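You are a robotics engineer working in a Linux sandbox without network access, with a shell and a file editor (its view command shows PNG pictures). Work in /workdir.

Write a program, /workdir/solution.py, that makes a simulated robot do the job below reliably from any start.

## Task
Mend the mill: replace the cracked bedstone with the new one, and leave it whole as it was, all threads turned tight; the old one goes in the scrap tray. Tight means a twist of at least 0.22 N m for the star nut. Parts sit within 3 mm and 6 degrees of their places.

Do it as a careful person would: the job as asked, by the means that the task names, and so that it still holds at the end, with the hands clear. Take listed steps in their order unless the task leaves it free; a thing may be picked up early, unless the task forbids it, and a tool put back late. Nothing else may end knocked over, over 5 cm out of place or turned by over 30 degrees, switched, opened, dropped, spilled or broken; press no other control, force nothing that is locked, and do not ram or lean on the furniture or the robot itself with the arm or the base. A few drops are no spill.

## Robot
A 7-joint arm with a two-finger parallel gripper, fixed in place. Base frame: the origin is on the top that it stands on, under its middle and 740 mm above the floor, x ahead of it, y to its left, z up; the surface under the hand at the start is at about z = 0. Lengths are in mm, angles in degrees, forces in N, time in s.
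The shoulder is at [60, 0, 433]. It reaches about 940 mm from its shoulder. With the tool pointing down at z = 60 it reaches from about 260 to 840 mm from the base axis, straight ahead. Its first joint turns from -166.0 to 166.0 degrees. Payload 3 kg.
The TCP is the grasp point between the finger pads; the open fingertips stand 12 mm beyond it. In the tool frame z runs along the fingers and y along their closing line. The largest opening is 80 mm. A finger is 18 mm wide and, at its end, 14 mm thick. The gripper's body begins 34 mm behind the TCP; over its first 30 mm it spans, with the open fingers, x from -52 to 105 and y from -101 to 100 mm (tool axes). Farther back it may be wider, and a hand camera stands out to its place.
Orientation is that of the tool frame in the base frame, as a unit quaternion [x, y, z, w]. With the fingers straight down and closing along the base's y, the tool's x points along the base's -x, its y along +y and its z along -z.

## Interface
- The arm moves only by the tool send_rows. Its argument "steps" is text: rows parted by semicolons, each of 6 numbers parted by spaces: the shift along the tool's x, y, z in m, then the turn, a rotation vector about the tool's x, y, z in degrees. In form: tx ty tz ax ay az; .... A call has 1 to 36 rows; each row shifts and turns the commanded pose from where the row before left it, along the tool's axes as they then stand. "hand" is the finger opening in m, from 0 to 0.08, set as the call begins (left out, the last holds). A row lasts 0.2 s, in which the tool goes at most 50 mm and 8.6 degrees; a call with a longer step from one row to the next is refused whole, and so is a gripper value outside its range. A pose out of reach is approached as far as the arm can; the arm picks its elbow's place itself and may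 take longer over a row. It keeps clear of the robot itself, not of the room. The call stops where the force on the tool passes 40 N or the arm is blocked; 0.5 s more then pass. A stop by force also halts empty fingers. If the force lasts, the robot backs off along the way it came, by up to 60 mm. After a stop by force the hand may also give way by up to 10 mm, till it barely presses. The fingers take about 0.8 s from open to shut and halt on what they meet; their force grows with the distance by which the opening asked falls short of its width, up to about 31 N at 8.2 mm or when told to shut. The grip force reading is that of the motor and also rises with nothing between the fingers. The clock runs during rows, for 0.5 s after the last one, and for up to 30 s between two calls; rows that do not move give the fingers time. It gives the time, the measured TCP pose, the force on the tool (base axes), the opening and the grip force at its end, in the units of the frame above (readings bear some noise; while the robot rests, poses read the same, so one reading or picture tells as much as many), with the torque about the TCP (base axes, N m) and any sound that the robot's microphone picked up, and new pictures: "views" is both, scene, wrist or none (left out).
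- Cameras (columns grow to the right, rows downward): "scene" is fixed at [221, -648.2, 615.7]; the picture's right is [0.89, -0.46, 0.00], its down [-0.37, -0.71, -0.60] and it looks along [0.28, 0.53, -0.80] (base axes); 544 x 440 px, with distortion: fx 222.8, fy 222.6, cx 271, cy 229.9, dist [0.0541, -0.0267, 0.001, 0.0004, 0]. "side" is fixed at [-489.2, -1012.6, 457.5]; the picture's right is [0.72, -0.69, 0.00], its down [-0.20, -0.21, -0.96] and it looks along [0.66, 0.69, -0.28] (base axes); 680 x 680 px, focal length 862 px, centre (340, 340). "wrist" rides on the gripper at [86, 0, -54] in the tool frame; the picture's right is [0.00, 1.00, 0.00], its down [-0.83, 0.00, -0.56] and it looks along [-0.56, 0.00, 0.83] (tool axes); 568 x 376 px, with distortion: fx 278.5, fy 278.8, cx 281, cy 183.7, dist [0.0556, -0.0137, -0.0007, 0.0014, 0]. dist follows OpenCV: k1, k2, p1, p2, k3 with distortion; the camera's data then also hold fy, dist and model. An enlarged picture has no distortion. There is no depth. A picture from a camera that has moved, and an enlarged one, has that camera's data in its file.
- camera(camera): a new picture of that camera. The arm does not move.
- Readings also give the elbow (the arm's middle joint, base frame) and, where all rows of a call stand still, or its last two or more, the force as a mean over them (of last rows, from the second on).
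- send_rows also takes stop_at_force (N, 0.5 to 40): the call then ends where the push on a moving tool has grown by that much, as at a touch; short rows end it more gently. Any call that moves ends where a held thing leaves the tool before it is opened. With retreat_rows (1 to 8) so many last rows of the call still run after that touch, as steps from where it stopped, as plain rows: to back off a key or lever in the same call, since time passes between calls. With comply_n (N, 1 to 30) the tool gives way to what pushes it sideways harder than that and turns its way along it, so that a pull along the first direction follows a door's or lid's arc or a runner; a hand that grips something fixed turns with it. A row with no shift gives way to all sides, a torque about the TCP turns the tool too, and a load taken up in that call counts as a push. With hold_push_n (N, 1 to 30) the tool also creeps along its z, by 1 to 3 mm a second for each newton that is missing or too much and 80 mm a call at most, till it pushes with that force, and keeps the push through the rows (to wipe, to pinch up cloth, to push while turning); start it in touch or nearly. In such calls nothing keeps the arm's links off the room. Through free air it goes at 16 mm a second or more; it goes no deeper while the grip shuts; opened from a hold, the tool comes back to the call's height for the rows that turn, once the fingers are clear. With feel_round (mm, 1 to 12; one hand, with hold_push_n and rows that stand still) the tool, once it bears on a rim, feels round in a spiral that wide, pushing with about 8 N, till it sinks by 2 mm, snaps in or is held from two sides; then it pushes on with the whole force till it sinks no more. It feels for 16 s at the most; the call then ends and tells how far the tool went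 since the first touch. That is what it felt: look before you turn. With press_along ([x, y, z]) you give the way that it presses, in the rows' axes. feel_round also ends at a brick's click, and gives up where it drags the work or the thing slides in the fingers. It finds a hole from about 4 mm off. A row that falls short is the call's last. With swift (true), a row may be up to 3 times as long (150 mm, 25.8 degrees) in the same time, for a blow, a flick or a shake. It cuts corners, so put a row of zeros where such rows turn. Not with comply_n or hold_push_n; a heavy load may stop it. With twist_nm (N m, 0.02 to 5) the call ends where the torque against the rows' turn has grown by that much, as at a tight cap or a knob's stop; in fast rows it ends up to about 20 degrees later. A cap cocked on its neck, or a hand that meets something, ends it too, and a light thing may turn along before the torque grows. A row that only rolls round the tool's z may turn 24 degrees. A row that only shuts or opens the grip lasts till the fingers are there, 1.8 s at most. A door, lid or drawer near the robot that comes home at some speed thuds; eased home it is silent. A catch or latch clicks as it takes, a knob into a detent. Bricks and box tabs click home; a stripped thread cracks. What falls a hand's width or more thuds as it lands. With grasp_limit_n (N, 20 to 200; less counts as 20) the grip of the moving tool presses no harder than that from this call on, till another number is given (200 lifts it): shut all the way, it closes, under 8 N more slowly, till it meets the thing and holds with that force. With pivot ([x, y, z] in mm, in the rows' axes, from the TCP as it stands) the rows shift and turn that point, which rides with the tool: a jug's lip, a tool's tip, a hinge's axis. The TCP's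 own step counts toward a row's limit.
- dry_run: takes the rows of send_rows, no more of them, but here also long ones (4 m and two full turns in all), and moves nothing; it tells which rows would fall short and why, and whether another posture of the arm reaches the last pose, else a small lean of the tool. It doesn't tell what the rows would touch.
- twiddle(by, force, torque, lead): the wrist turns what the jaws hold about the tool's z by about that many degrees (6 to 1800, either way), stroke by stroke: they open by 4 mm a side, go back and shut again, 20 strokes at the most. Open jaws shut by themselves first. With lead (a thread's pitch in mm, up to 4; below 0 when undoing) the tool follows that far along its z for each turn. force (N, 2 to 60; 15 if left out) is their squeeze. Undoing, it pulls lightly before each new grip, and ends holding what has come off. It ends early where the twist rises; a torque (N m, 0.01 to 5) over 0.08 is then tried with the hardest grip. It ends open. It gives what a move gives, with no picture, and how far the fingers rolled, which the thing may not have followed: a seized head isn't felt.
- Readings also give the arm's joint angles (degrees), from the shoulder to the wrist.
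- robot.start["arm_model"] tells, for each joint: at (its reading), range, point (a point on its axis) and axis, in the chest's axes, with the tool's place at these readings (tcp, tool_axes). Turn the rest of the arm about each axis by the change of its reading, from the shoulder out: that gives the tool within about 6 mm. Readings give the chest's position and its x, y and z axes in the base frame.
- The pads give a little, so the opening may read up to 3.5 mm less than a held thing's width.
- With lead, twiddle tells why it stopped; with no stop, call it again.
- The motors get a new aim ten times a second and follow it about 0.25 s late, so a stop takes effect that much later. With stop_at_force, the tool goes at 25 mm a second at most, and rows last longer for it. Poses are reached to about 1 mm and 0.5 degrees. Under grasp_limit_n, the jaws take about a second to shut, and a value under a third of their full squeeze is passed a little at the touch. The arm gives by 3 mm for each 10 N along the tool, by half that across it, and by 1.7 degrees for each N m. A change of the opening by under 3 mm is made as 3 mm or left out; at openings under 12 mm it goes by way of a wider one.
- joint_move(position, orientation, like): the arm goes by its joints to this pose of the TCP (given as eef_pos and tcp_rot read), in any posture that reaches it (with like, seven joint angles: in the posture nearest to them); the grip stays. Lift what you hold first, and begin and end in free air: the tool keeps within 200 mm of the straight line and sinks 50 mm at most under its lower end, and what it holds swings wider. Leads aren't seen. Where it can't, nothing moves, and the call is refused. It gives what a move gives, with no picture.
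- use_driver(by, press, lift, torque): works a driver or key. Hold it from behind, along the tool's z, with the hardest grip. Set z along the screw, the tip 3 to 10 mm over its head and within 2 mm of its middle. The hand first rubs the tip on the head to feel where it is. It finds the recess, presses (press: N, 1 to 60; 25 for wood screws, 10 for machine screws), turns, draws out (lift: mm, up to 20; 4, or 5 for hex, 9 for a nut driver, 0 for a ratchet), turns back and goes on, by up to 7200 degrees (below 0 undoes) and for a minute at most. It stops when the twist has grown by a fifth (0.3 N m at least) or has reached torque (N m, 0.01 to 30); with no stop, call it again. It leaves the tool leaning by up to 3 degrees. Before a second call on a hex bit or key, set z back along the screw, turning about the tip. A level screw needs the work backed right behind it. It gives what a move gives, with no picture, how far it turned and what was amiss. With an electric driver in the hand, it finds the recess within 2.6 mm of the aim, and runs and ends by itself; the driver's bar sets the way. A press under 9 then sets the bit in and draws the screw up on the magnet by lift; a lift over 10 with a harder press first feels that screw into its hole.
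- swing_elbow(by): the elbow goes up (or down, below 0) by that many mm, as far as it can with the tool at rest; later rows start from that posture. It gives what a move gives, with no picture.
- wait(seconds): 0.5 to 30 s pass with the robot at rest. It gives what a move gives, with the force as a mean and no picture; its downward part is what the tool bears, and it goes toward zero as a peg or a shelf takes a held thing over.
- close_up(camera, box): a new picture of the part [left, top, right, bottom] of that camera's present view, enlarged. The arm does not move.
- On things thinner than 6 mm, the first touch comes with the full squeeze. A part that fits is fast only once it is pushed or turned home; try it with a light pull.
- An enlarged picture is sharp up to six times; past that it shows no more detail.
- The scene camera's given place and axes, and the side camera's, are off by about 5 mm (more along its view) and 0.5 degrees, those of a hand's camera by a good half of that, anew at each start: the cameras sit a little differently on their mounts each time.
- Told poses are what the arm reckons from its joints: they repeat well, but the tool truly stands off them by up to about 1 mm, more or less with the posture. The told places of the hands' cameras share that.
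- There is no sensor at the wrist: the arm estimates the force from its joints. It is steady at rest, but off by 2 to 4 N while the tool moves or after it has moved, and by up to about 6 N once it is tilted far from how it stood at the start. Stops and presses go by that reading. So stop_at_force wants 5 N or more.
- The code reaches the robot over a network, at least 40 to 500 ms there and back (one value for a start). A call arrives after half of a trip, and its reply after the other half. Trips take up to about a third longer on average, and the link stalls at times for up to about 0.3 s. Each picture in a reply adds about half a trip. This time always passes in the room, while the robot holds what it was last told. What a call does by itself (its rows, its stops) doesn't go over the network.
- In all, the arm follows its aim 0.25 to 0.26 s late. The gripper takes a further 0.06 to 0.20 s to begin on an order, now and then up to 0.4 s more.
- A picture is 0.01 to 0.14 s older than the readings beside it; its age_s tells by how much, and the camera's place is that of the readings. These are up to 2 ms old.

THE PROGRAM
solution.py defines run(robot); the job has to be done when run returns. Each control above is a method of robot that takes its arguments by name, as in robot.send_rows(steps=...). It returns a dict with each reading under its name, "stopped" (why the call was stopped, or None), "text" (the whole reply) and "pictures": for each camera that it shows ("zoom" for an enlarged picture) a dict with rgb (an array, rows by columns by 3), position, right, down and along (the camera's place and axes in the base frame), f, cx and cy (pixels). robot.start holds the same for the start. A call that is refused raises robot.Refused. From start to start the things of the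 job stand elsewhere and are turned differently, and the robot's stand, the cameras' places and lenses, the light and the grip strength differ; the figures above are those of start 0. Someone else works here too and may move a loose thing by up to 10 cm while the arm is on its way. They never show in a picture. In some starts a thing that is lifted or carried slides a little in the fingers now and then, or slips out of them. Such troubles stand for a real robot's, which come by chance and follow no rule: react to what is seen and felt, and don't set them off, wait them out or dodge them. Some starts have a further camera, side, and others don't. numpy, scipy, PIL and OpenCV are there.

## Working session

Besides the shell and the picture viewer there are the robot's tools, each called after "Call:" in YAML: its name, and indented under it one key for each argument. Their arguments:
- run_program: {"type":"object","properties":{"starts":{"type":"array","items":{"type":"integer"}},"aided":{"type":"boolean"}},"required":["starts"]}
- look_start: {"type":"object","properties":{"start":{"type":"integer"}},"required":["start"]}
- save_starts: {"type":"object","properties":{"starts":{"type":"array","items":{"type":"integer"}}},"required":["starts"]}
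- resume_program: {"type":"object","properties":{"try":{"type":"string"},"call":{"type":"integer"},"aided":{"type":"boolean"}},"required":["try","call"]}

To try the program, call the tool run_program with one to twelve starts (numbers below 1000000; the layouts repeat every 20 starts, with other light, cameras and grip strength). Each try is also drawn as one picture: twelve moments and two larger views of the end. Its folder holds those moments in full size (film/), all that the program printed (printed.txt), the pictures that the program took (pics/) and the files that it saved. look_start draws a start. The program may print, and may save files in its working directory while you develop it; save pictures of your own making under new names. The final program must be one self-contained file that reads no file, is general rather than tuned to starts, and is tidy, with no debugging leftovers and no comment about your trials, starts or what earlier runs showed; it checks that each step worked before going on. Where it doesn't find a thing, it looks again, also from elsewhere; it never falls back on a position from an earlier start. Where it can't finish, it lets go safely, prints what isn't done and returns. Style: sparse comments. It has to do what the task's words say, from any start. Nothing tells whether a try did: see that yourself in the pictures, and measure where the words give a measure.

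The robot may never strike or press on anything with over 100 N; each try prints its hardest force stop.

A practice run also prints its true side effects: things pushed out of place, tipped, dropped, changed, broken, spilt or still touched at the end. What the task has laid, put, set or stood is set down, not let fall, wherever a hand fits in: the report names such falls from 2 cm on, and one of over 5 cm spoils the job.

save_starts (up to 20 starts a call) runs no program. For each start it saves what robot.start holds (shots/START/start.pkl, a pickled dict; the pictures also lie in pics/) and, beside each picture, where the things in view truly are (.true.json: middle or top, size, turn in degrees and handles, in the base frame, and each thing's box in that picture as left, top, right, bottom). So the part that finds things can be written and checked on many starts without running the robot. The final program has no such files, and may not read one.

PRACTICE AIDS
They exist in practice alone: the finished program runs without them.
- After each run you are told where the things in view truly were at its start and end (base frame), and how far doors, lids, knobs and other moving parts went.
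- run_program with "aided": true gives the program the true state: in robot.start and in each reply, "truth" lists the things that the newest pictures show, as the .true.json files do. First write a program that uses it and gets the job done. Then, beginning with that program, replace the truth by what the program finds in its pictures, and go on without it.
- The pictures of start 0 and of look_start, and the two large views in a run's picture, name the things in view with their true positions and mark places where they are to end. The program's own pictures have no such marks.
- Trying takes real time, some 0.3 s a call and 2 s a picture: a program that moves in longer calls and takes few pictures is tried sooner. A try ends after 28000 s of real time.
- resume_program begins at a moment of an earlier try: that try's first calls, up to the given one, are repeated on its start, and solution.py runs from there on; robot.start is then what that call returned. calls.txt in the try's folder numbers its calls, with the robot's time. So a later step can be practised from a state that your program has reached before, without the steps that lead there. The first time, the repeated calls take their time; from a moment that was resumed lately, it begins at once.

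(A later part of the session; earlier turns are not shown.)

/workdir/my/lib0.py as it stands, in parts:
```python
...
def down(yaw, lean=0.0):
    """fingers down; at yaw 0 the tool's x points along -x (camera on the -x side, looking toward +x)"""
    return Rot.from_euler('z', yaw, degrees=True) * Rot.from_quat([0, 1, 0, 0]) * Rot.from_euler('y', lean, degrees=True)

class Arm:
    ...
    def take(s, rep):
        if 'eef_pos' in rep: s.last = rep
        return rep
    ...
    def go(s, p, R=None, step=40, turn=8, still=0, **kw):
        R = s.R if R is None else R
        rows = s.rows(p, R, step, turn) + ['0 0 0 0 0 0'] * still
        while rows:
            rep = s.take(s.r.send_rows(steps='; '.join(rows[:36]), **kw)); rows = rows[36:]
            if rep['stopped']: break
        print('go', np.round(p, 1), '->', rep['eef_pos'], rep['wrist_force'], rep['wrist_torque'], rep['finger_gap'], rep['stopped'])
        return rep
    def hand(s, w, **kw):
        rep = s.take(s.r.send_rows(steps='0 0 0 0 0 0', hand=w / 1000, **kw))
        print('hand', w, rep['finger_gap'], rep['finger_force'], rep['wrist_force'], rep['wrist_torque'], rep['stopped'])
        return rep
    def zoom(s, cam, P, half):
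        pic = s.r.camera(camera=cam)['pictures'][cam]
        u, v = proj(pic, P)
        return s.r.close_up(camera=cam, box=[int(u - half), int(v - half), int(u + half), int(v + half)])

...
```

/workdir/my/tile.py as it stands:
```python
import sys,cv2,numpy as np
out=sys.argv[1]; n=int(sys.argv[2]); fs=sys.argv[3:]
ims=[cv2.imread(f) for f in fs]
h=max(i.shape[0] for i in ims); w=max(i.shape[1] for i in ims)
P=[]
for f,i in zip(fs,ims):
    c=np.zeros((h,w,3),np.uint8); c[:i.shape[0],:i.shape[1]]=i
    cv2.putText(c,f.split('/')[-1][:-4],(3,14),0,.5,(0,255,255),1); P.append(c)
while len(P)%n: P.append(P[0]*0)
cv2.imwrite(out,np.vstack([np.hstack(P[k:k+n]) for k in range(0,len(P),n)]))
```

```bash
cd /workdir; head -75 runs/004_start12/printed.txt | grep -v chest; ls runs/004_start12/pics | grep png; python3 my/tile.py my/t.png 3 runs/004_start12/pics/*zoom*.png runs/004_start12/pics/00[1-9]_wrist.png
```

```text
go [500  58 330] -> [499.8, 58.1, 329.6] [-0.3, 1.3, 0.3] [-0.23, -0.06, -0.03] 80.2 None
go [500  58 200] -> [499.9, 57.9, 200.6] [0.8, 0.8, -0.1] [0.05, 0.16, -0.23] 60.0 None
go [500  58 168] -> [500.1, 58.4, 167.3] [-0.6, 0.8, -1.0] [-0.11, 0.01, 0.04] 60.0 None
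hand 0 35.7 28.8 [-0.9, 0.8, -0.8] [-0.1, 0.0, 0.02] None
clock: 7.1
eef_pos: [500.1, 58.3, 167.3]
tcp_rot: [0.003, 1.0, 0.0, 0.0]
wrist_force: [-0.9, 0.8, -0.8]
mean force: [-0.81, 0.78, -0.89]
wrist_torque: [-0.1, 0.0, 0.02]
finger_gap: 35.7
finger_force: 28.8
joint angles: [16.1, 15.4, -7.4, 147.3, 6.6, 17.5, 3.2]
elbow: [218.9, 34.9, 716.1]
joints allow a turn about the tool's z of: [160.0, -260.0]
clock: 33.4
eef_pos: [500.1, 58.1, 168.5]
tcp_rot: [1.0, 0.001, -0.001, -0.003]
wrist_force: [0.5, 1.7, -1.3]
mean force: [0.43, 1.68, -1.3]
wrist_torque: [0.04, 0.18, -0.28]
finger_gap: 54.7
finger_force: 0.1
joint angles: [-26.3, 17.8, 29.2, 146.4, -25.1, 19.7, -154.6]
elbow: [226.0, -37.1, 711.9]
fingers rolled: -360.0
strokes: 3
    new bedstone [563.0, -103.0, 9.0] -100.0 0 [0.0, 18.0]
    runner stone [500.0, 58.0, 82.0] 0.0 0 [73.0, 91.0]
    mill hopper [500.0, 58.0, 92.0] 0.0 0 [50.0, 134.0]
    mill crank [537.0, 58.0, 132.0] 0.0 0 [85.0, 179.0]
    brass collar [500.0, 58.0, 151.0] 0.0 0 [147.0, 155.0]
    star nut [500.0, 58.0, 166.0] 0.0 0 [156.0, 176.0]
clock: 67.6
eef_pos: [499.6, 58.5, 169.9]
tcp_rot: [1.0, 0.006, -0.006, -0.001]
wrist_force: [0.0, 0.9, 0.2]
mean force: [-0.03, 0.97, 0.17]
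wrist_torque: [-0.12, 0.02, -0.03]
finger_gap: 54.7
finger_force: 0.0
joint angles: [-30.4, 18.4, 33.0, 145.9, -27.8, 21.5, -153.1]
elbow: [225.0, -44.9, 711.1]
fingers rolled: -360.0
strokes: 3
    new bedstone [563.0, -103.0, 9.0] -100.0 0 [0.0, 18.0]
    runner stone [500.0, 58.0, 82.0] 0.0 0 [73.0, 91.0]
    mill hopper [500.0, 58.0, 92.0] 0.0 0 [50.0, 134.0]
    mill crank [537.0, 58.0, 132.0] 0.0 0 [85.0, 179.0]
    brass collar [500.0, 58.0, 151.0] 0.0 0 [147.0, 155.0]
    star nut [500.0, 58.0, 167.0] 1.0 0 [157.0, 177.0]
clock: 102.1
eef_pos: [499.6, 58.4, 171.6]
tcp_rot: [1.0, 0.01, -0.007, 0.012]
wrist_force: [0.2, 2.0, -0.2]
mean force: [0.12, 1.96, -0.43]
wrist_torque: [-0.16, 0.04, -0.25]
finger_gap: 54.7
finger_force: 0.1
joint angles: [-30.7, 18.3, 33.6, 145.5, -30.5, 22.8, -151.0]
elbow: [225.0, -45.1, 712.0]
fingers rolled: -360.0
strokes: 3
    new bedstone [563.0, -103.0, 9.0] -100.0 0 [0.0, 18.0]
    runner stone [500.0, 58.0, 82.0] 0.0 0 [73.0, 91.0]
    mill hopper [500.0, 58.0, 92.0] 0.0 0 [50.0, 134.0]
    mill crank [537.0, 58.0, 132.0] 0.0 0 [85.0, 179.0]
000_scene.png
000_side.png
000_wrist.png
005_wrist.png
006_side.png
007_zoom.png
010_side.png
013_side.png
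016_side.png
019_side.png
022_side.png
025_side.png
026_side.png
027_zoom.png
```

View /workdir/my/t.png

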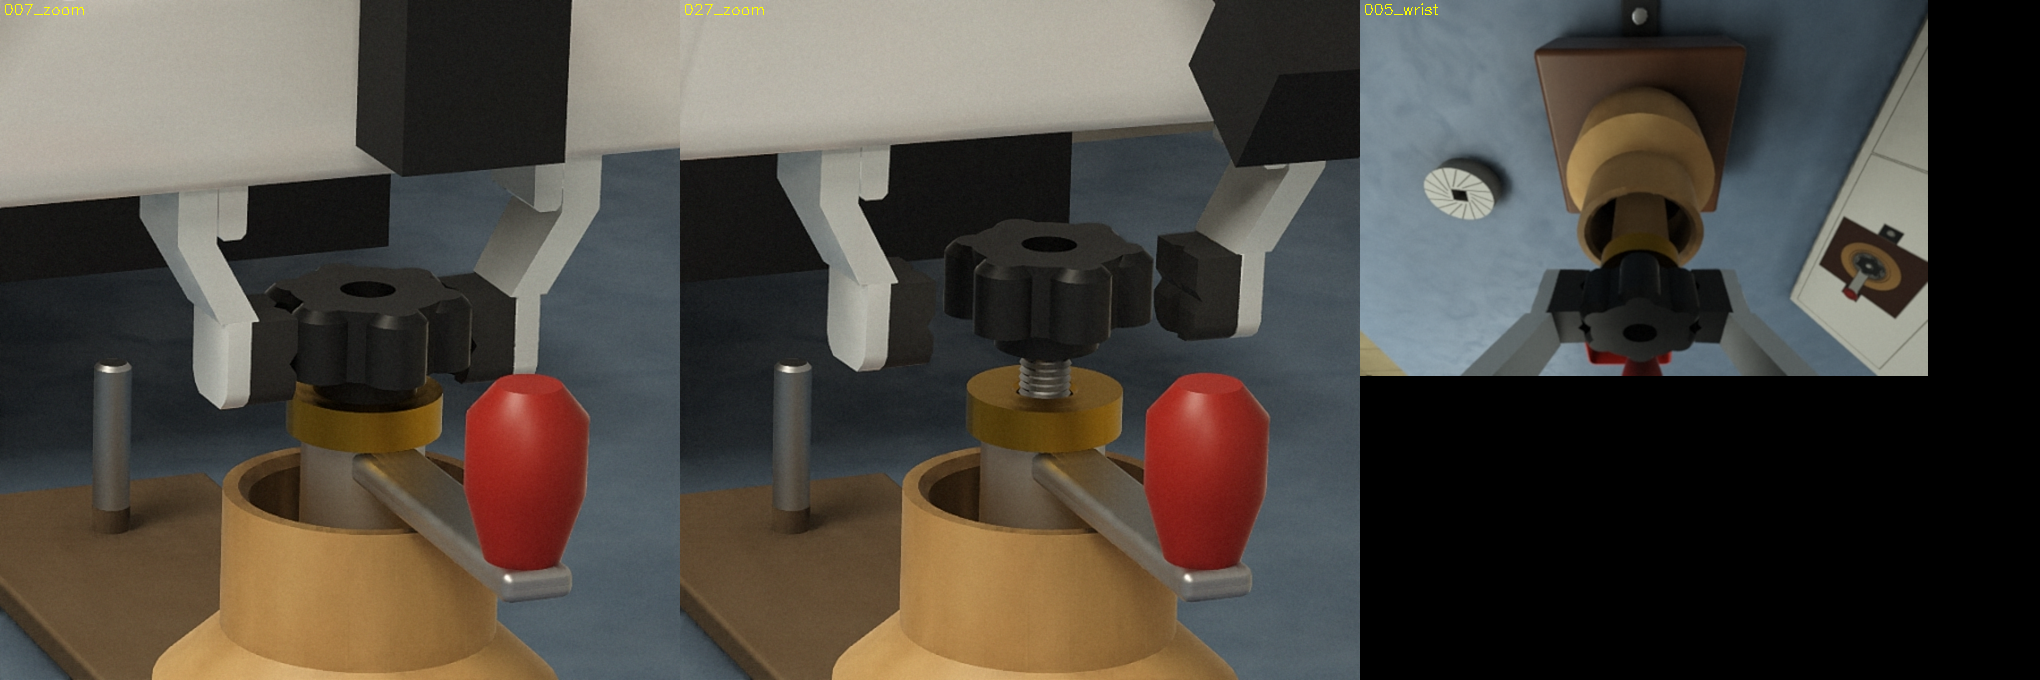

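```bash
cd /workdir; cat >> my/lib0.py <<'E'

def tr(robot, cam='side'):
    r = robot.camera(camera=cam)
    for t in r['truth']:
        if t['name'] not in ('leaflet', 'scrap tray', 'peg board'):
            print('   ', t['name'], t.get('centre'), t['yaw'], t.get('tilt'), t.get('foot_top_z'), t['size'])
    return r
def short(r):
    print(' | '.join(l for l in r['text'].split('\n') if not l.startswith(('chest', 'elbow'))))
E
cat > my/e3.py <<'E'
def run(robot):
    a = Arm(robot)
    M = np.array([500, 58, 0.])
    print(list(robot.start))
    a.take(robot.wait(seconds=0.5))
    a.go([500, 58, 177], down(180))
    r = a.take(robot.twiddle(by=-1800, force=20, lead=-1.5))
    short(r); print(list(r))
    tr(robot)
    a.zoom('side', M + [0, 0, 170], 50)
E
cat my/lib0.py my/e3.py > solution.py
```

```text
(no output)
```

Call:
resume_program:
  try: "runs/004_start12"
  call: 17
  aided: true

```text
start 12: the program ran to its end; ended at 229 s after 6 calls; force stops 0; side effects: pm nut is still touched; picture: runs/005_start12/film.png
truly, at the start (base frame, mm): new bedstone middle [563.0, -103.0, 9.0], turned -100.0 degrees; runner stone middle [500.0, 58.0, 81.0], turned 0.0 degrees; mill hopper middle [500.0, 58.0, 92.0], turned 0.0 degrees; mill crank middle [537.0, 58.0, 132.0], turned 0.0 degrees; brass collar middle [500.0, 58.0, 150.0], turned 0.0 degrees; star nut middle [500.0, 58.0, 164.0], turned 0.0 degrees; scrap tray top [810.0, 38.0, 4.0], turned 0.0 degrees; leaflet middle [527.0, 339.0, 133.0], turned 0.0 degrees; peg board middle [210.0, 128.0, 27.0], turned 0.0 degrees
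truly, at the end (base frame, mm): new bedstone middle [563.0, -103.0, 9.0], turned -100.0 degrees; runner stone middle [500.0, 58.0, 82.0], turned 0.0 degrees; mill hopper middle [500.0, 58.0, 92.0], turned 0.0 degrees; mill crank middle [537.0, 58.0, 132.0], turned 0.0 degrees; brass collar middle [500.0, 58.0, 151.0], turned 0.0 degrees; star nut middle [500.0, 58.0, 179.0], turned -119.0 degrees; scrap tray top [810.0, 38.0, 4.0], turned 0.0 degrees; leaflet middle [527.0, 339.0, 133.0], turned 0.0 degrees; peg board middle [210.0, 128.0, 27.0], turned 0.0 degrees; scrap tray middle [810.0, 38.0, 13.0], turned 0.0 degrees
['stopped', 'text', 'clock', 'eef_pos', 'tcp_rot', 'wrist_force', 'mean force', 'wrist_torque', 'finger_gap', 'finger_force', 'joint angles', 'elbow', 'chest position', 'chest axes', 'fingers rolled', 'strokes', 'truth', 'pictures', 'arm_model']
go [500  58 177] -> [499.9, 58.0, 177.4] [0.7, 0.4, -0.5] [-0.01, 0.38, -0.05] 55.1 None
clock: 227.5 | eef_pos: [499.9, 58.1, 182.7] | tcp_rot: [0.867, 0.499, 0.0, 0.001] | wrist_force: [1.2, 0.9, -1.8] | wrist_torque: [0.0, 0.17, -0.27] | finger_gap: 35.7 | finger_force: 19.2 | joint angles: [-52.8, 23.6, 53.4, 145.0, -44.4, 27.4, -200.6] | fingers rolled: -240.0 | strokes: 2 | stopped: it has come off its thread and is still held
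['stopped', 'text', 'clock', 'eef_pos', 'tcp_rot', 'wrist_force', 'wrist_torque', 'finger_gap', 'finger_force', 'joint angles', 'elbow', 'chest position', 'chest axes', 'fingers rolled', 'strokes', 'truth', 'pictures']
    new bedstone [563.0, -103.0, 9.0] -100.0 0 [0.0, 18.0] [55.0, 55.0, 18.0]
    runner stone [500.0, 58.0, 82.0] 0.0 0 [73.0, 91.0] [56.0, 56.0, 18.0]
    mill hopper [500.0, 58.0, 92.0] 0.0 0 [50.0, 134.0] [80.0, 80.0, 84.0]
    mill crank [537.0, 58.0, 132.0] 0.0 0 [85.0, 179.0] [97.0, 23.0, 94.0]
    brass collar [500.0, 58.0, 151.0] 0.0 0 [147.0, 155.0] [30.0, 30.0, 8.0]
    star nut [500.0, 58.0, 179.0] -119.0 0 [169.0, 189.0] [40.0, 36.0, 20.0]
```

```bash
cd /workdir; ls runs
```

```text
002_start1
003_start12
004_start12
005_start12
```

```bash
cd /workdir; cat > my/e4.py <<'E'
def run(robot):
    a = Arm(robot)
    M = np.array([500, 58, 0.])
    a.take(robot.wait(seconds=0.5))
    a.go([500, 58, 177], down(180))
    Z = '0 0 0 0 0 0'
    r = a.take(robot.send_rows(steps=';'.join(['0 0 0 0 0 24'] * 10), hand=0.05)); short(r)
    r = a.take(robot.send_rows(steps=';'.join([Z] * 3 + ['0 0 -0.0001 0 0 -24'] * 10), hand=0.0)); short(r)
    tr(robot)
    r = a.take(robot.send_rows(steps=';'.join([Z] * 2 + ['0 0 0 0 0 22.5'] * 8), hand=0.05)); short(r)
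    r = a.take(robot.send_rows(steps=';'.join([Z] * 3 + ['0 0 -0.0001 0 0 -24'] * 5), hand=0.0)); short(r)
    tr(robot)
    r = a.go([500, 58, 215], stop_at_force=8)
    if r['stopped']: return
    a.zoom('side', M + [0, 0, 180], 57)
    a.go([500, 58, 230], down(0), turn=23)
    a.go([400, -100, 230], down(0))
    a.go([400, -100, 16], down(0))
    a.go([400, -100, 10], down(0), stop_at_force=6)
    a.hand(60)
    a.go([400, -100, 230], down(0))
    a.go([500, 58, 200], down(0))
    a.zoom('wrist', M + [0, 0, 150], 70)
    a.go([500, 58, 159], down(0))
    a.hand(0)
    a.go([500, 58, 230], down(0), views='wrist')
    a.zoom('side', M + [0, 0, 180], 57)
    a.go([400, -170, 230], down(0))
    a.go([400, -170, 16], down(0))
    a.go([400, -170, 10], down(0), stop_at_force=6)
    a.hand(60)
    a.go([400, -170, 230], down(0))
    a.go([500, 58, 200], down(0))
    a.zoom('wrist', M + [0, 0, 150], 70)
    a.go([500, 58, 148], down(0))
    a.hand(0)
    a.go([500, 58, 200], down(0), step=10, views='wrist')
    a.go([500, 58, 260], down(0), step=20, views='wrist')
    tr(robot)
    a.zoom('side', M + [0, 0, 215], 57)
    a.go([500, 58, 260], down(-75), views='wrist')
    a.zoom('side', M + [0, -20, 215], 65)
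    tr(robot)
E
cat my/lib0.py my/e4.py > solution.py
```

```text
(no output)
```

Call:
resume_program:
  try: "runs/004_start12"
  call: 17
  aided: true

```text
start 12: the program crashed; ended at 226 s after 12 calls; force stops 0; side effects: pm nut is still touched; picture: runs/006_start12/film.png
truly, at the start (base frame, mm): new bedstone middle [563.0, -103.0, 9.0], turned -100.0 degrees; runner stone middle [500.0, 58.0, 81.0], turned 0.0 degrees; mill hopper middle [500.0, 58.0, 92.0], turned 0.0 degrees; mill crank middle [537.0, 58.0, 132.0], turned 0.0 degrees; brass collar middle [500.0, 58.0, 150.0], turned 0.0 degrees; star nut middle [500.0, 58.0, 164.0], turned 0.0 degrees; scrap tray top [810.0, 38.0, 4.0], turned 0.0 degrees; leaflet middle [527.0, 339.0, 133.0], turned 0.0 degrees; peg board middle [210.0, 128.0, 27.0], turned 0.0 degrees
truly, at the end (base frame, mm): new bedstone middle [563.0, -103.0, 9.0], turned -100.0 degrees; runner stone middle [500.0, 58.0, 82.0], turned 0.0 degrees; mill hopper middle [500.0, 58.0, 92.0], turned 0.0 degrees; mill crank middle [537.0, 58.0, 132.0], turned 0.0 degrees; brass collar middle [500.0, 58.0, 151.0], turned 0.0 degrees; star nut middle [500.0, 58.0, 210.0], turned 1.0 degrees; scrap tray top [810.0, 38.0, 4.0], turned 0.0 degrees; leaflet middle [527.0, 339.0, 133.0], turned 0.0 degrees; peg board middle [210.0, 128.0, 27.0], turned 0.0 degrees; scrap tray middle [810.0, 38.0, 13.0], turned 0.0 degrees
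| joints allow a turn about the tool's z of: [340.0, -80.0]
    new bedstone [563.0, -103.0, 9.0] -100.0 0 [0.0, 18.0] [55.0, 55.0, 18.0]
    runner stone [500.0, 58.0, 82.0] 0.0 0 [73.0, 91.0] [56.0, 56.0, 18.0]
    mill hopper [500.0, 58.0, 92.0] 0.0 0 [50.0, 134.0] [80.0, 80.0, 84.0]
    mill crank [537.0, 58.0, 132.0] 0.0 0 [85.0, 179.0] [97.0, 23.0, 94.0]
    brass collar [500.0, 58.0, 151.0] 0.0 0 [147.0, 155.0] [30.0, 30.0, 8.0]
    star nut [500.0, 58.0, 174.0] -118.0 0 [164.0, 184.0] [40.0, 36.0, 20.0]
clock: 219.0 | eef_pos: [500.2, 57.6, 178.3] | tcp_rot: [0.003, 1.0, 0.0, 0.001] | wrist_force: [1.2, 2.7, 0.3] | wrist_torque: [-0.23, 0.34, -0.09] | finger_gap: 49.4 | finger_force: 0.0 | joint angles: [2.0, 13.3, 4.8, 147.7, -3.5, 19.0, 10.4] | joints allow a turn about the tool's z of: [160.0, -260.0]
clock: 221.7 | eef_pos: [500.1, 58.3, 178.4] | tcp_rot: [0.866, -0.5, 0.001, 0.001] | wrist_force: [-0.3, 1.2, 0.1] | wrist_torque: [-0.07, 0.29, -0.21] | finger_gap: 35.7 | finger_force: 28.9 | joint angles: [-21.0, 15.0, 25.2, 147.2, -19.0, 20.1, -98.6] | joints allow a turn about the tool's z of: [280.0, -140.0]
    new bedstone [563.0, -103.0, 9.0] -100.0 0 [0.0, 18.0] [55.0, 55.0, 18.0]
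    runner stone [500.0, 58.0, 82.0] 0.0 0 [73.0, 91.0] [56.0, 56.0, 18.0]
    mill hopper [500.0, 58.0, 92.0] 0.0 0 [50.0, 134.0] [80.0, 80.0, 84.0]
    mill crank [537.0, 58.0, 132.0] 0.0 0 [85.0, 179.0] [97.0, 23.0, 94.0]
    brass collar [500.0, 58.0, 151.0] 0.0 0 [147.0, 155.0] [30.0, 30.0, 8.0]
    star nut [500.0, 58.0, 174.0] 1.0 0 [163.0, 184.0] [40.0, 36.0, 20.0]
go [500  58 215] -> [500.1, 57.7, 215.1] [-1.1, 0.4, -2.1] [-0.01, -0.06, -0.22] 35.7 None
Traceback (most recent call last):
  File "solution.py", line 77, in run
    a.go([500, 58, 230], down(0), turn=23)
    ~~~~^^^^^^^^^^^^^^^^^^^^^^^^^^^^^^^^^^
  File "solution.py", line 33, in go
    rep = s.take(s.r.send_rows(steps='; '.join(rows[:36]), **kw)); rows = rows[36:]
                 ~~~~~~~~~~~~~^^^^^^^^^^^^^^^^^^^^^^^^^^^^^^^^^^
Refused: row 1 steps farther than a row can; nothing moved
```

```bash
cd /workdir; cat runs/006*/printed.txt | cut -c1-250 | head -40
```

```text
go [500  58 177] -> [499.9, 58.0, 177.3] [0.9, 0.7, -0.9] [-0.08, 0.37, -0.1] 55.1 None
clock: 211.7 | eef_pos: [499.8, 58.1, 177.2] | tcp_rot: [0.504, 0.863, 0.001, 0.001] | wrist_force: [1.5, 1.7, -1.3] | wrist_torque: [0.0, 0.16, -0.19] | finger_gap: 50.2 | finger_force: 0.0 | joint angles: [12.8, 13.5, -4.7, 147.8, 3.5, 18.6, 65.6] 
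clock: 215.5 | eef_pos: [500.1, 57.9, 178.0] | tcp_rot: [1.0, 0.0, 0.001, -0.003] | wrist_force: [-1.8, 0.8, 0.5] | wrist_torque: [-0.09, -0.09, -0.24] | finger_gap: 35.7 | finger_force: 29.2 | joint angles: [-34.3, 17.5, 36.7, 146.5, -28.4, 21.6, -1
    new bedstone [563.0, -103.0, 9.0] -100.0 0 [0.0, 18.0] [55.0, 55.0, 18.0]
    runner stone [500.0, 58.0, 82.0] 0.0 0 [73.0, 91.0] [56.0, 56.0, 18.0]
    mill hopper [500.0, 58.0, 92.0] 0.0 0 [50.0, 134.0] [80.0, 80.0, 84.0]
    mill crank [537.0, 58.0, 132.0] 0.0 0 [85.0, 179.0] [97.0, 23.0, 94.0]
    brass collar [500.0, 58.0, 151.0] 0.0 0 [147.0, 155.0] [30.0, 30.0, 8.0]
    star nut [500.0, 58.0, 174.0] -118.0 0 [164.0, 184.0] [40.0, 36.0, 20.0]
clock: 219.0 | eef_pos: [500.2, 57.6, 178.3] | tcp_rot: [0.003, 1.0, 0.0, 0.001] | wrist_force: [1.2, 2.7, 0.3] | wrist_torque: [-0.23, 0.34, -0.09] | finger_gap: 49.4 | finger_force: 0.0 | joint angles: [2.0, 13.3, 4.8, 147.7, -3.5, 19.0, 10.4] | jo
clock: 221.7 | eef_pos: [500.1, 58.3, 178.4] | tcp_rot: [0.866, -0.5, 0.001, 0.001] | wrist_force: [-0.3, 1.2, 0.1] | wrist_torque: [-0.07, 0.29, -0.21] | finger_gap: 35.7 | finger_force: 28.9 | joint angles: [-21.0, 15.0, 25.2, 147.2, -19.0, 20.1, -
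    new bedstone [563.0, -103.0, 9.0] -100.0 0 [0.0, 18.0] [55.0, 55.0, 18.0]
    runner stone [500.0, 58.0, 82.0] 0.0 0 [73.0, 91.0] [56.0, 56.0, 18.0]
    mill hopper [500.0, 58.0, 92.0] 0.0 0 [50.0, 134.0] [80.0, 80.0, 84.0]
    mill crank [537.0, 58.0, 132.0] 0.0 0 [85.0, 179.0] [97.0, 23.0, 94.0]
    brass collar [500.0, 58.0, 151.0] 0.0 0 [147.0, 155.0] [30.0, 30.0, 8.0]
    star nut [500.0, 58.0, 174.0] 1.0 0 [163.0, 184.0] [40.0, 36.0, 20.0]
go [500  58 215] -> [500.1, 57.7, 215.1] [-1.1, 0.4, -2.1] [-0.01, -0.06, -0.22] 35.7 None
Traceback (most recent call last):
  File "solution.py", line 77, in run
    a.go([500, 58, 230], down(0), turn=23)
    ~~~~^^^^^^^^^^^^^^^^^^^^^^^^^^^^^^^^^^
  File "solution.py", line 33, in go
    rep = s.take(s.r.send_rows(steps='; '.join(rows[:36]), **kw)); rows = rows[36:]
                 ~~~~~~~~~~~~~^^^^^^^^^^^^^^^^^^^^^^^^^^^^^^^^^^
Refused: row 1 steps farther than a row can; nothing moved
```

```bash
cd /workdir; sed -i 's/a.go(\[500, 58, 230\], down(0), turn=23)/a.take(robot.send_rows(steps=";".join(["0 0 0 0 0 24"] * 5))); a.go([500, 58, 230], down(0))/' my/e4.py; cat my/lib0.py my/e4.py > solution.py
```

```text
(no output)
```

Call:
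resume_program:
  try: "runs/004_start12"
  call: 17
  aided: true

```text
start 12: the program ran to its end; ended at 225 s after 9 calls; force stops 0; side effects: none; picture: runs/007_start12/film.png
truly, at the start (base frame, mm): new bedstone middle [563.0, -103.0, 9.0], turned -100.0 degrees; runner stone middle [500.0, 58.0, 81.0], turned 0.0 degrees; mill hopper middle [500.0, 58.0, 92.0], turned 0.0 degrees; mill crank middle [537.0, 58.0, 132.0], turned 0.0 degrees; brass collar middle [500.0, 58.0, 150.0], turned 0.0 degrees; star nut middle [500.0, 58.0, 164.0], turned 0.0 degrees; scrap tray top [810.0, 38.0, 4.0], turned 0.0 degrees; leaflet middle [527.0, 339.0, 133.0], turned 0.0 degrees; peg board middle [210.0, 128.0, 27.0], turned 0.0 degrees
truly, at the end (base frame, mm): new bedstone middle [563.0, -103.0, 9.0], turned -100.0 degrees; runner stone middle [500.0, 58.0, 82.0], turned 0.0 degrees; mill hopper middle [500.0, 58.0, 92.0], turned 0.0 degrees; mill crank middle [537.0, 58.0, 132.0], turned 0.0 degrees; brass collar middle [500.0, 58.0, 151.0], turned 0.0 degrees; star nut middle [500.0, 58.0, 173.0], turned 0.0 degrees; scrap tray top [810.0, 38.0, 4.0], turned 0.0 degrees; leaflet middle [527.0, 339.0, 133.0], turned 0.0 degrees; peg board middle [210.0, 128.0, 27.0], turned 0.0 degrees; scrap tray middle [810.0, 38.0, 13.0], turned 0.0 degrees
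go [500  58 177] -> [499.9, 58.0, 177.4] [0.7, 0.4, -0.5] [-0.01, 0.38, -0.05] 55.1 None
clock: 211.7 | eef_pos: [500.4, 58.1, 177.2] | tcp_rot: [0.504, 0.863, 0.001, 0.001] | wrist_force: [1.3, 2.0, -1.3] | wrist_torque: [-0.05, 0.15, -0.21] | finger_gap: 50.2 | finger_force: 0.0 | joint angles: [12.8, 13.6, -4.6, 147.7, 3.5, 18.6, 65.5] | joints allow a turn about the tool's z of: [100.0, -320.0]
clock: 215.5 | eef_pos: [499.9, 58.2, 177.9] | tcp_rot: [1.0, 0.002, 0.0, -0.002] | wrist_force: [-1.8, 0.6, 0.8] | wrist_torque: [-0.06, -0.1, -0.26] | finger_gap: 35.3 | finger_force: 28.9 | joint angles: [-34.3, 17.5, 36.8, 146.5, -28.5, 21.7, -152.3] | joints allow a turn about the tool's z of: [340.0, -80.0]
    new bedstone [563.0, -103.0, 9.0] -100.0 0 [0.0, 18.0] [55.0, 55.0, 18.0]
    runner stone [500.0, 58.0, 82.0] 0.0 0 [73.0, 91.0] [56.0, 56.0, 18.0]
    mill hopper [500.0, 58.0, 92.0] 0.0 0 [50.0, 134.0] [80.0, 80.0, 84.0]
    mill crank [537.0, 58.0, 132.0] 0.0 0 [85.0, 179.0] [97.0, 23.0, 94.0]
    brass collar [500.0, 58.0, 151.0] 0.0 0 [147.0, 155.0] [30.0, 30.0, 8.0]
    star nut [500.0, 58.0, 174.0] -118.0 0 [164.0, 184.0] [40.0, 36.0, 20.0]
clock: 219.0 | eef_pos: [500.4, 58.1, 178.2] | tcp_rot: [0.002, 1.0, 0.002, 0.0] | wrist_force: [1.3, 2.2, -0.1] | wrist_torque: [-0.18, 0.31, -0.07] | finger_gap: 49.4 | finger_force: 0.0 | joint angles: [1.8, 13.4, 5.1, 147.7, -3.0, 19.0, 9.8] | joints allow a turn about the tool's z of: [160.0, -260.0]
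clock: 221.8 | eef_pos: [500.1, 58.4, 178.0] | tcp_rot: [0.866, -0.501, 0.0, 0.002] | wrist_force: [0.1, 1.4, -0.1] | wrist_torque: [0.0, 0.31, -0.19] | finger_gap: 35.3 | finger_force: 28.9 | joint angles: [-20.9, 15.1, 25.1, 147.1, -19.0, 20.4, -98.6] | joints allow a turn about the tool's z of: [280.0, -140.0]
    new bedstone [563.0, -103.0, 9.0] -100.0 0 [0.0, 18.0] [55.0, 55.0, 18.0]
    runner stone [500.0, 58.0, 82.0] 0.0 0 [73.0, 91.0] [56.0, 56.0, 18.0]
    mill hopper [500.0, 58.0, 92.0] 0.0 0 [50.0, 134.0] [80.0, 80.0, 84.0]
    mill crank [537.0, 58.0, 132.0] 0.0 0 [85.0, 179.0] [97.0, 23.0, 94.0]
    brass collar [500.0, 58.0, 151.0] 0.0 0 [147.0, 155.0] [30.0, 30.0, 8.0]
    star nut [500.0, 58.0, 174.0] 1.0 0 [163.0, 184.0] [40.0, 36.0, 20.0]
go [500  58 215] -> [499.6, 57.1, 215.2] [-1.6, -0.4, -2.3] [0.12, -0.13, -0.23] 8.7 stopped in row 1: the held thing left the tool; the commanded pose is now the measured one
```

```bash
cd /workdir; cat runs/007*/printed.txt | cut -c1-150 | grep -E '^(go|hand)'; ls runs/007*/pics | grep png | tr '\n' ' '
```

```text
go [500  58 177] -> [499.9, 58.0, 177.4] [0.7, 0.4, -0.5] [-0.01, 0.38, -0.05] 55.1 None
go [500  58 215] -> [499.6, 57.1, 215.2] [-1.6, -0.4, -2.3] [0.12, -0.13, -0.23] 8.7 stopped in row 1: the held thing left the tool; the commanded pos
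031_side.png 035_side.png 
```

```bash
cd /workdir; ls runs/007_start12/film; cat runs/007_start12/calls.txt | tail -10; python3 -c "
import cv2
im=cv2.imread('runs/007_start12/film.png'); print(im.shape)"
```

```text
00_173s.png
01_173s.png
02_207s.png
03_207s.png
04_207s.png
05_207s.png
06_219s.png
07_219s.png
08_219s.png
09_219s.png
10_225s.png
11_225s.png
17 206.7 s twiddle
18 207.9 s wait
19 208.9 s send_rows
20 211.7 s send_rows
21 215.5 s send_rows
22 215.8 s camera
23 219.0 s send_rows
24 221.8 s send_rows
25 222.0 s camera
26 224.5 s send_rows
(1000, 1280, 3)
```

View /workdir/runs/007_start12/film.png

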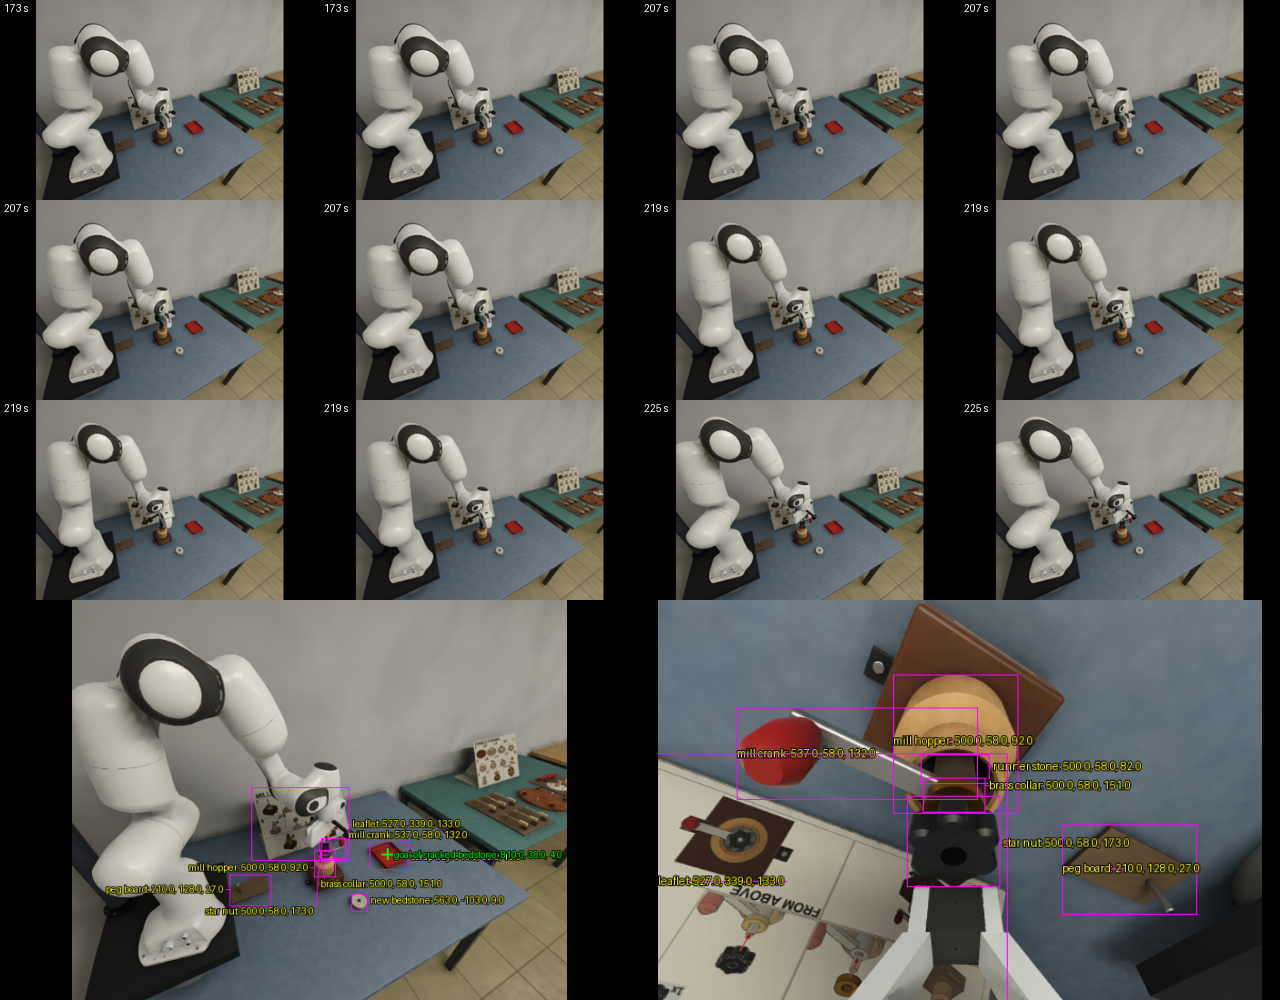

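```bash
cd /workdir; python3 - <<'E'
s=open('my/e4.py').read()
i=s.index("    a.go([500, 58, 177], down(180))"); j=s.index("    a.zoom('side', M + [0, 0, 180], 57)")
s=s[:i]+'''    a.hand(55)
    a.go([500, 58, 215], down(0))
    for k in range(3):
        a.go([500, 58, 177], down(0), hand=0.055)
        a.hand(0)
        r = a.go([500, 58, 181], down(0), still=3); short(r)
        r = a.go([500, 58, 215], down(0), stop_at_force=8)
        if not r['stopped']: break
        a.hand(55)
'''+s[j:]
s=s.replace('a.take(robot.send_rows(steps=";".join(["0 0 0 0 0 24"] * 5))); ','')
open('my/e4.py','w').write(s)
E
cat my/lib0.py my/e4.py > solution.py
```

```text
(no output)
```

Call:
resume_program:
  try: "runs/007_start12"
  call: 26
  aided: true

```text
start 12: the program ran to its end; ended at 282 s after 42 calls; force stops 0; side effects: pm crank is still touched; picture: runs/008_start12/film.png
truly, at the start (base frame, mm): new bedstone middle [563.0, -103.0, 9.0], turned -100.0 degrees; runner stone middle [500.0, 58.0, 81.0], turned 0.0 degrees; mill hopper middle [500.0, 58.0, 92.0], turned 0.0 degrees; mill crank middle [537.0, 58.0, 132.0], turned 0.0 degrees; brass collar middle [500.0, 58.0, 150.0], turned 0.0 degrees; star nut middle [500.0, 58.0, 164.0], turned 0.0 degrees; scrap tray top [810.0, 38.0, 4.0], turned 0.0 degrees; leaflet middle [527.0, 339.0, 133.0], turned 0.0 degrees; peg board middle [210.0, 128.0, 27.0], turned 0.0 degrees
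truly, at the end (base frame, mm): new bedstone middle [563.0, -103.0, 9.0], turned -100.0 degrees; runner stone middle [500.0, 58.0, 82.0], turned 0.0 degrees; mill hopper middle [500.0, 58.0, 92.0], turned 0.0 degrees; mill crank middle [511.0, 22.0, 244.0], turned -74.0 degrees; brass collar middle [399.0, -170.0, 4.0], turned 5.0 degrees; star nut middle [400.0, -100.0, 10.0], turned -1.0 degrees; scrap tray top [810.0, 38.0, 4.0], turned 0.0 degrees; leaflet middle [527.0, 339.0, 133.0], turned 0.0 degrees; peg board middle [210.0, 128.0, 27.0], turned 0.0 degrees; scrap tray middle [810.0, 38.0, 13.0], turned 0.0 degrees
the row's line, as far along as the tool got
hand 60 60.0 0.1 [0.2, 0.8, 1.0] [-0.01, 0.0, -0.18] None
go [ 400 -100  230] -> [398.6, -99.4, 229.7] [0.0, 1.2, -0.6] [-0.02, 0.03, -0.15] 60.0 None
go [500  58 200] -> [499.5, 58.8, 200.6] [-1.2, -0.5, 0.7] [0.06, -0.13, -0.11] 60.0 None
go [500  58 159] -> [500.1, 57.4, 159.2] [0.0, 2.5, 0.0] [0.06, 0.2, -0.28] 60.0 None
hand 0 29.3 29.3 [0.6, 2.4, 1.2] [-0.07, 0.21, -0.25] None
go [500  58 230] -> [500.1, 57.2, 229.8] [0.3, 2.9, 0.4] [-0.25, 0.19, -0.25] 29.3 None
go [ 400 -170  230] -> [400.0, -170.3, 230.6] [-0.1, 0.4, -1.6] [0.03, 0.07, -0.17] 28.9 None
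go [ 400 -170   16] -> [399.9, -169.7, 15.8] [0.9, 2.1, -0.6] [0.07, 0.16, 0.03] 28.9 None
go [ 400 -170   10] -> [399.4, -170.1, 12.8] [0.0, 3.0, -0.5] [-0.28, 0.13, -0.08] 28.9 stopped in row 1: the force on the tool changed by as much as was asked; the commanded pose now lies on the row's line, as far along as the tool got
hand 60 60.0 0.1 [0.0, 3.0, -0.3] [-0.3, 0.12, -0.08] None
go [ 400 -170  230] -> [400.2, -169.4, 229.5] [-0.3, 1.2, 1.5] [-0.08, 0.07, -0.16] 60.0 None
go [500  58 200] -> [501.1, 56.5, 200.0] [0.8, 1.0, -0.5] [-0.08, 0.24, -0.33] 60.0 None
go [500  58 148] -> [500.3, 58.9, 147.9] [-0.9, 0.4, 0.2] [0.12, -0.07, -0.08] 60.0 None
hand 0 22.8 29.0 [-1.3, -0.3, 0.5] [0.01, -0.09, -0.12] None
go [500  58 200] -> [499.7, 58.2, 199.7] [0.4, 2.6, -1.0] [-0.1, 0.02, -0.08] 22.4 None
go [500  58 260] -> [499.6, 58.3, 260.5] [-0.6, 0.2, -2.5] [0.0, -0.06, -0.21] 22.4 None
    new bedstone [563.0, -103.0, 9.0] -100.0 0 [0.0, 18.0] [55.0, 55.0, 18.0]
    runner stone [500.0, 58.0, 82.0] 0.0 0 [73.0, 91.0] [56.0, 56.0, 18.0]
    mill hopper [500.0, 58.0, 92.0] 0.0 0 [50.0, 134.0] [80.0, 80.0, 84.0]
    mill crank [537.0, 58.0, 244.0] 0.0 0 [198.0, 291.0] [97.0, 23.0, 94.0]
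    brass collar [399.0, -170.0, 4.0] 5.0 0 [0.0, 8.0] [30.0, 30.0, 8.0]
    star nut [400.0, -100.0, 10.0] -1.0 0 [0.0, 20.0] [40.0, 36.0, 20.0]
go [500  58 260] -> [500.6, 57.6, 259.2] [1.6, 2.0, -1.4] [-0.19, 0.23, -0.1] 22.4 None
    new bedstone [563.0, -103.0, 9.0] -100.0 0 [0.0, 18.0] [55.0, 55.0, 18.0]
    runner stone [500.0, 58.0, 82.0] 0.0 0 [73.0, 91.0] [56.0, 56.0, 18.0]
    mill hopper [500.0, 58.0, 92.0] 0.0 0 [50.0, 134.0] [80.0, 80.0, 84.0]
    mill crank [511.0, 22.0, 244.0] -74.0 0 [197.0, 291.0] [97.0, 23.0, 94.0]
    brass collar [399.0, -170.0, 4.0] 5.0 0 [0.0, 8.0] [30.0, 30.0, 8.0]
    star nut [400.0, -100.0, 10.0] -1.0 0 [0.0, 20.0] [40.0, 36.0, 20.0]
```

```bash
cd /workdir; cat runs/008*/printed.txt | cut -c1-150 | head -30; ls runs/008*/pics | grep png | tr '\n' ' '
```

```text
hand 55 54.7 0.0 [-1.4, 0.1, -2.6] [0.05, -0.11, -0.27] None
go [500  58 215] -> [499.5, 57.5, 214.5] [-0.6, 1.3, 0.0] [-0.05, -0.04, -0.2] 54.7 None
go [500  58 177] -> [500.4, 58.3, 177.0] [-0.7, 0.8, -0.3] [-0.04, -0.13, -0.21] 54.7 None
hand 0 35.7 28.9 [-1.7, 1.0, 0.4] [-0.03, -0.22, -0.04] None
go [500  58 181] -> [500.4, 58.0, 179.8] [-0.9, -0.1, -1.4] [0.08, -0.06, -0.12] 35.7 None
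clock: 236.0 | eef_pos: [500.4, 58.0, 179.8] | tcp_rot: [-0.003, 1.0, 0.001, -0.001] | wrist_force: [-0.9, -0.1, -1.4] | mean force: [-0.86, 0.45, -1.
go [500  58 215] -> [499.2, 57.8, 215.5] [-0.7, 2.2, 0.5] [-0.26, 0.03, -0.31] 35.7 None
go [500  58 230] -> [500.6, 58.5, 230.0] [-1.2, 2.8, -3.0] [-0.4, -0.05, -0.16] 35.7 None
go [ 400 -100  230] -> [400.0, -100.3, 229.7] [-1.4, 1.7, -0.8] [-0.19, -0.06, -0.02] 35.7 None
go [ 400 -100   16] -> [399.1, -100.6, 15.6] [1.3, -0.3, 0.4] [0.11, 0.32, -0.22] 35.7 None
go [ 400 -100   10] -> [399.8, -99.9, 12.2] [0.2, 0.9, 1.1] [0.0, 0.02, -0.17] 35.7 stopped in row 1: the force on the tool changed by as much as was 
hand 60 60.0 0.1 [0.2, 0.8, 1.0] [-0.01, 0.0, -0.18] None
go [ 400 -100  230] -> [398.6, -99.4, 229.7] [0.0, 1.2, -0.6] [-0.02, 0.03, -0.15] 60.0 None
go [500  58 200] -> [499.5, 58.8, 200.6] [-1.2, -0.5, 0.7] [0.06, -0.13, -0.11] 60.0 None
go [500  58 159] -> [500.1, 57.4, 159.2] [0.0, 2.5, 0.0] [0.06, 0.2, -0.28] 60.0 None
hand 0 29.3 29.3 [0.6, 2.4, 1.2] [-0.07, 0.21, -0.25] None
go [500  58 230] -> [500.1, 57.2, 229.8] [0.3, 2.9, 0.4] [-0.25, 0.19, -0.25] 29.3 None
go [ 400 -170  230] -> [400.0, -170.3, 230.6] [-0.1, 0.4, -1.6] [0.03, 0.07, -0.17] 28.9 None
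go [ 400 -170   16] -> [399.9, -169.7, 15.8] [0.9, 2.1, -0.6] [0.07, 0.16, 0.03] 28.9 None
go [ 400 -170   10] -> [399.4, -170.1, 12.8] [0.0, 3.0, -0.5] [-0.28, 0.13, -0.08] 28.9 stopped in row 1: the force on the tool changed by as much as 
hand 60 60.0 0.1 [0.0, 3.0, -0.3] [-0.3, 0.12, -0.08] None
go [ 400 -170  230] -> [400.2, -169.4, 229.5] [-0.3, 1.2, 1.5] [-0.08, 0.07, -0.16] 60.0 None
go [500  58 200] -> [501.1, 56.5, 200.0] [0.8, 1.0, -0.5] [-0.08, 0.24, -0.33] 60.0 None
go [500  58 148] -> [500.3, 58.9, 147.9] [-0.9, 0.4, 0.2] [0.12, -0.07, -0.08] 60.0 None
hand 0 22.8 29.0 [-1.3, -0.3, 0.5] [0.01, -0.09, -0.12] None
go [500  58 200] -> [499.7, 58.2, 199.7] [0.4, 2.6, -1.0] [-0.1, 0.02, -0.08] 22.4 None
go [500  58 260] -> [499.6, 58.3, 260.5] [-0.6, 0.2, -2.5] [0.0, -0.06, -0.21] 22.4 None
    new bedstone [563.0, -103.0, 9.0] -100.0 0 [0.0, 18.0] [55.0, 55.0, 18.0]
    runner stone [500.0, 58.0, 82.0] 0.0 0 [73.0, 91.0] [56.0, 56.0, 18.0]
    mill hopper [500.0, 58.0, 92.0] 0.0 0 [50.0, 134.0] [80.0, 80.0, 84.0]
046_side.png 047_zoom.png 056_wrist.png 057_zoom.png 060_wrist.png 061_side.png 062_zoom.png 070_wrist.png 071_zoom.png 075_wrist.png 076_wrist.png 077_side.png 078_side.png 079_zoom.png 080_wrist.png 081_side.png 082_zoom.png 083_side.png 
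```

```bash
cd /workdir; d=runs/008_start12/pics; python3 my/tile.py my/t.png 3 $d/047_zoom.png $d/079_zoom.png $d/082_zoom.png;  python3 my/tile.py my/t2.png 3 $d/057_zoom.png $d/060_wrist.png $d/071_zoom.png $d/075_wrist.png $d/076_wrist.png $d/080_wrist.png; python3 -c "
import cv2,numpy as np
a=cv2.imread('my/t.png');b=cv2.imread('my/t2.png');a=cv2.resize(a,(b.shape[1],b.shape[1]//3));cv2.imwrite('my/t.png',np.vstack([a,b]))"
```

```text
(no output)
```

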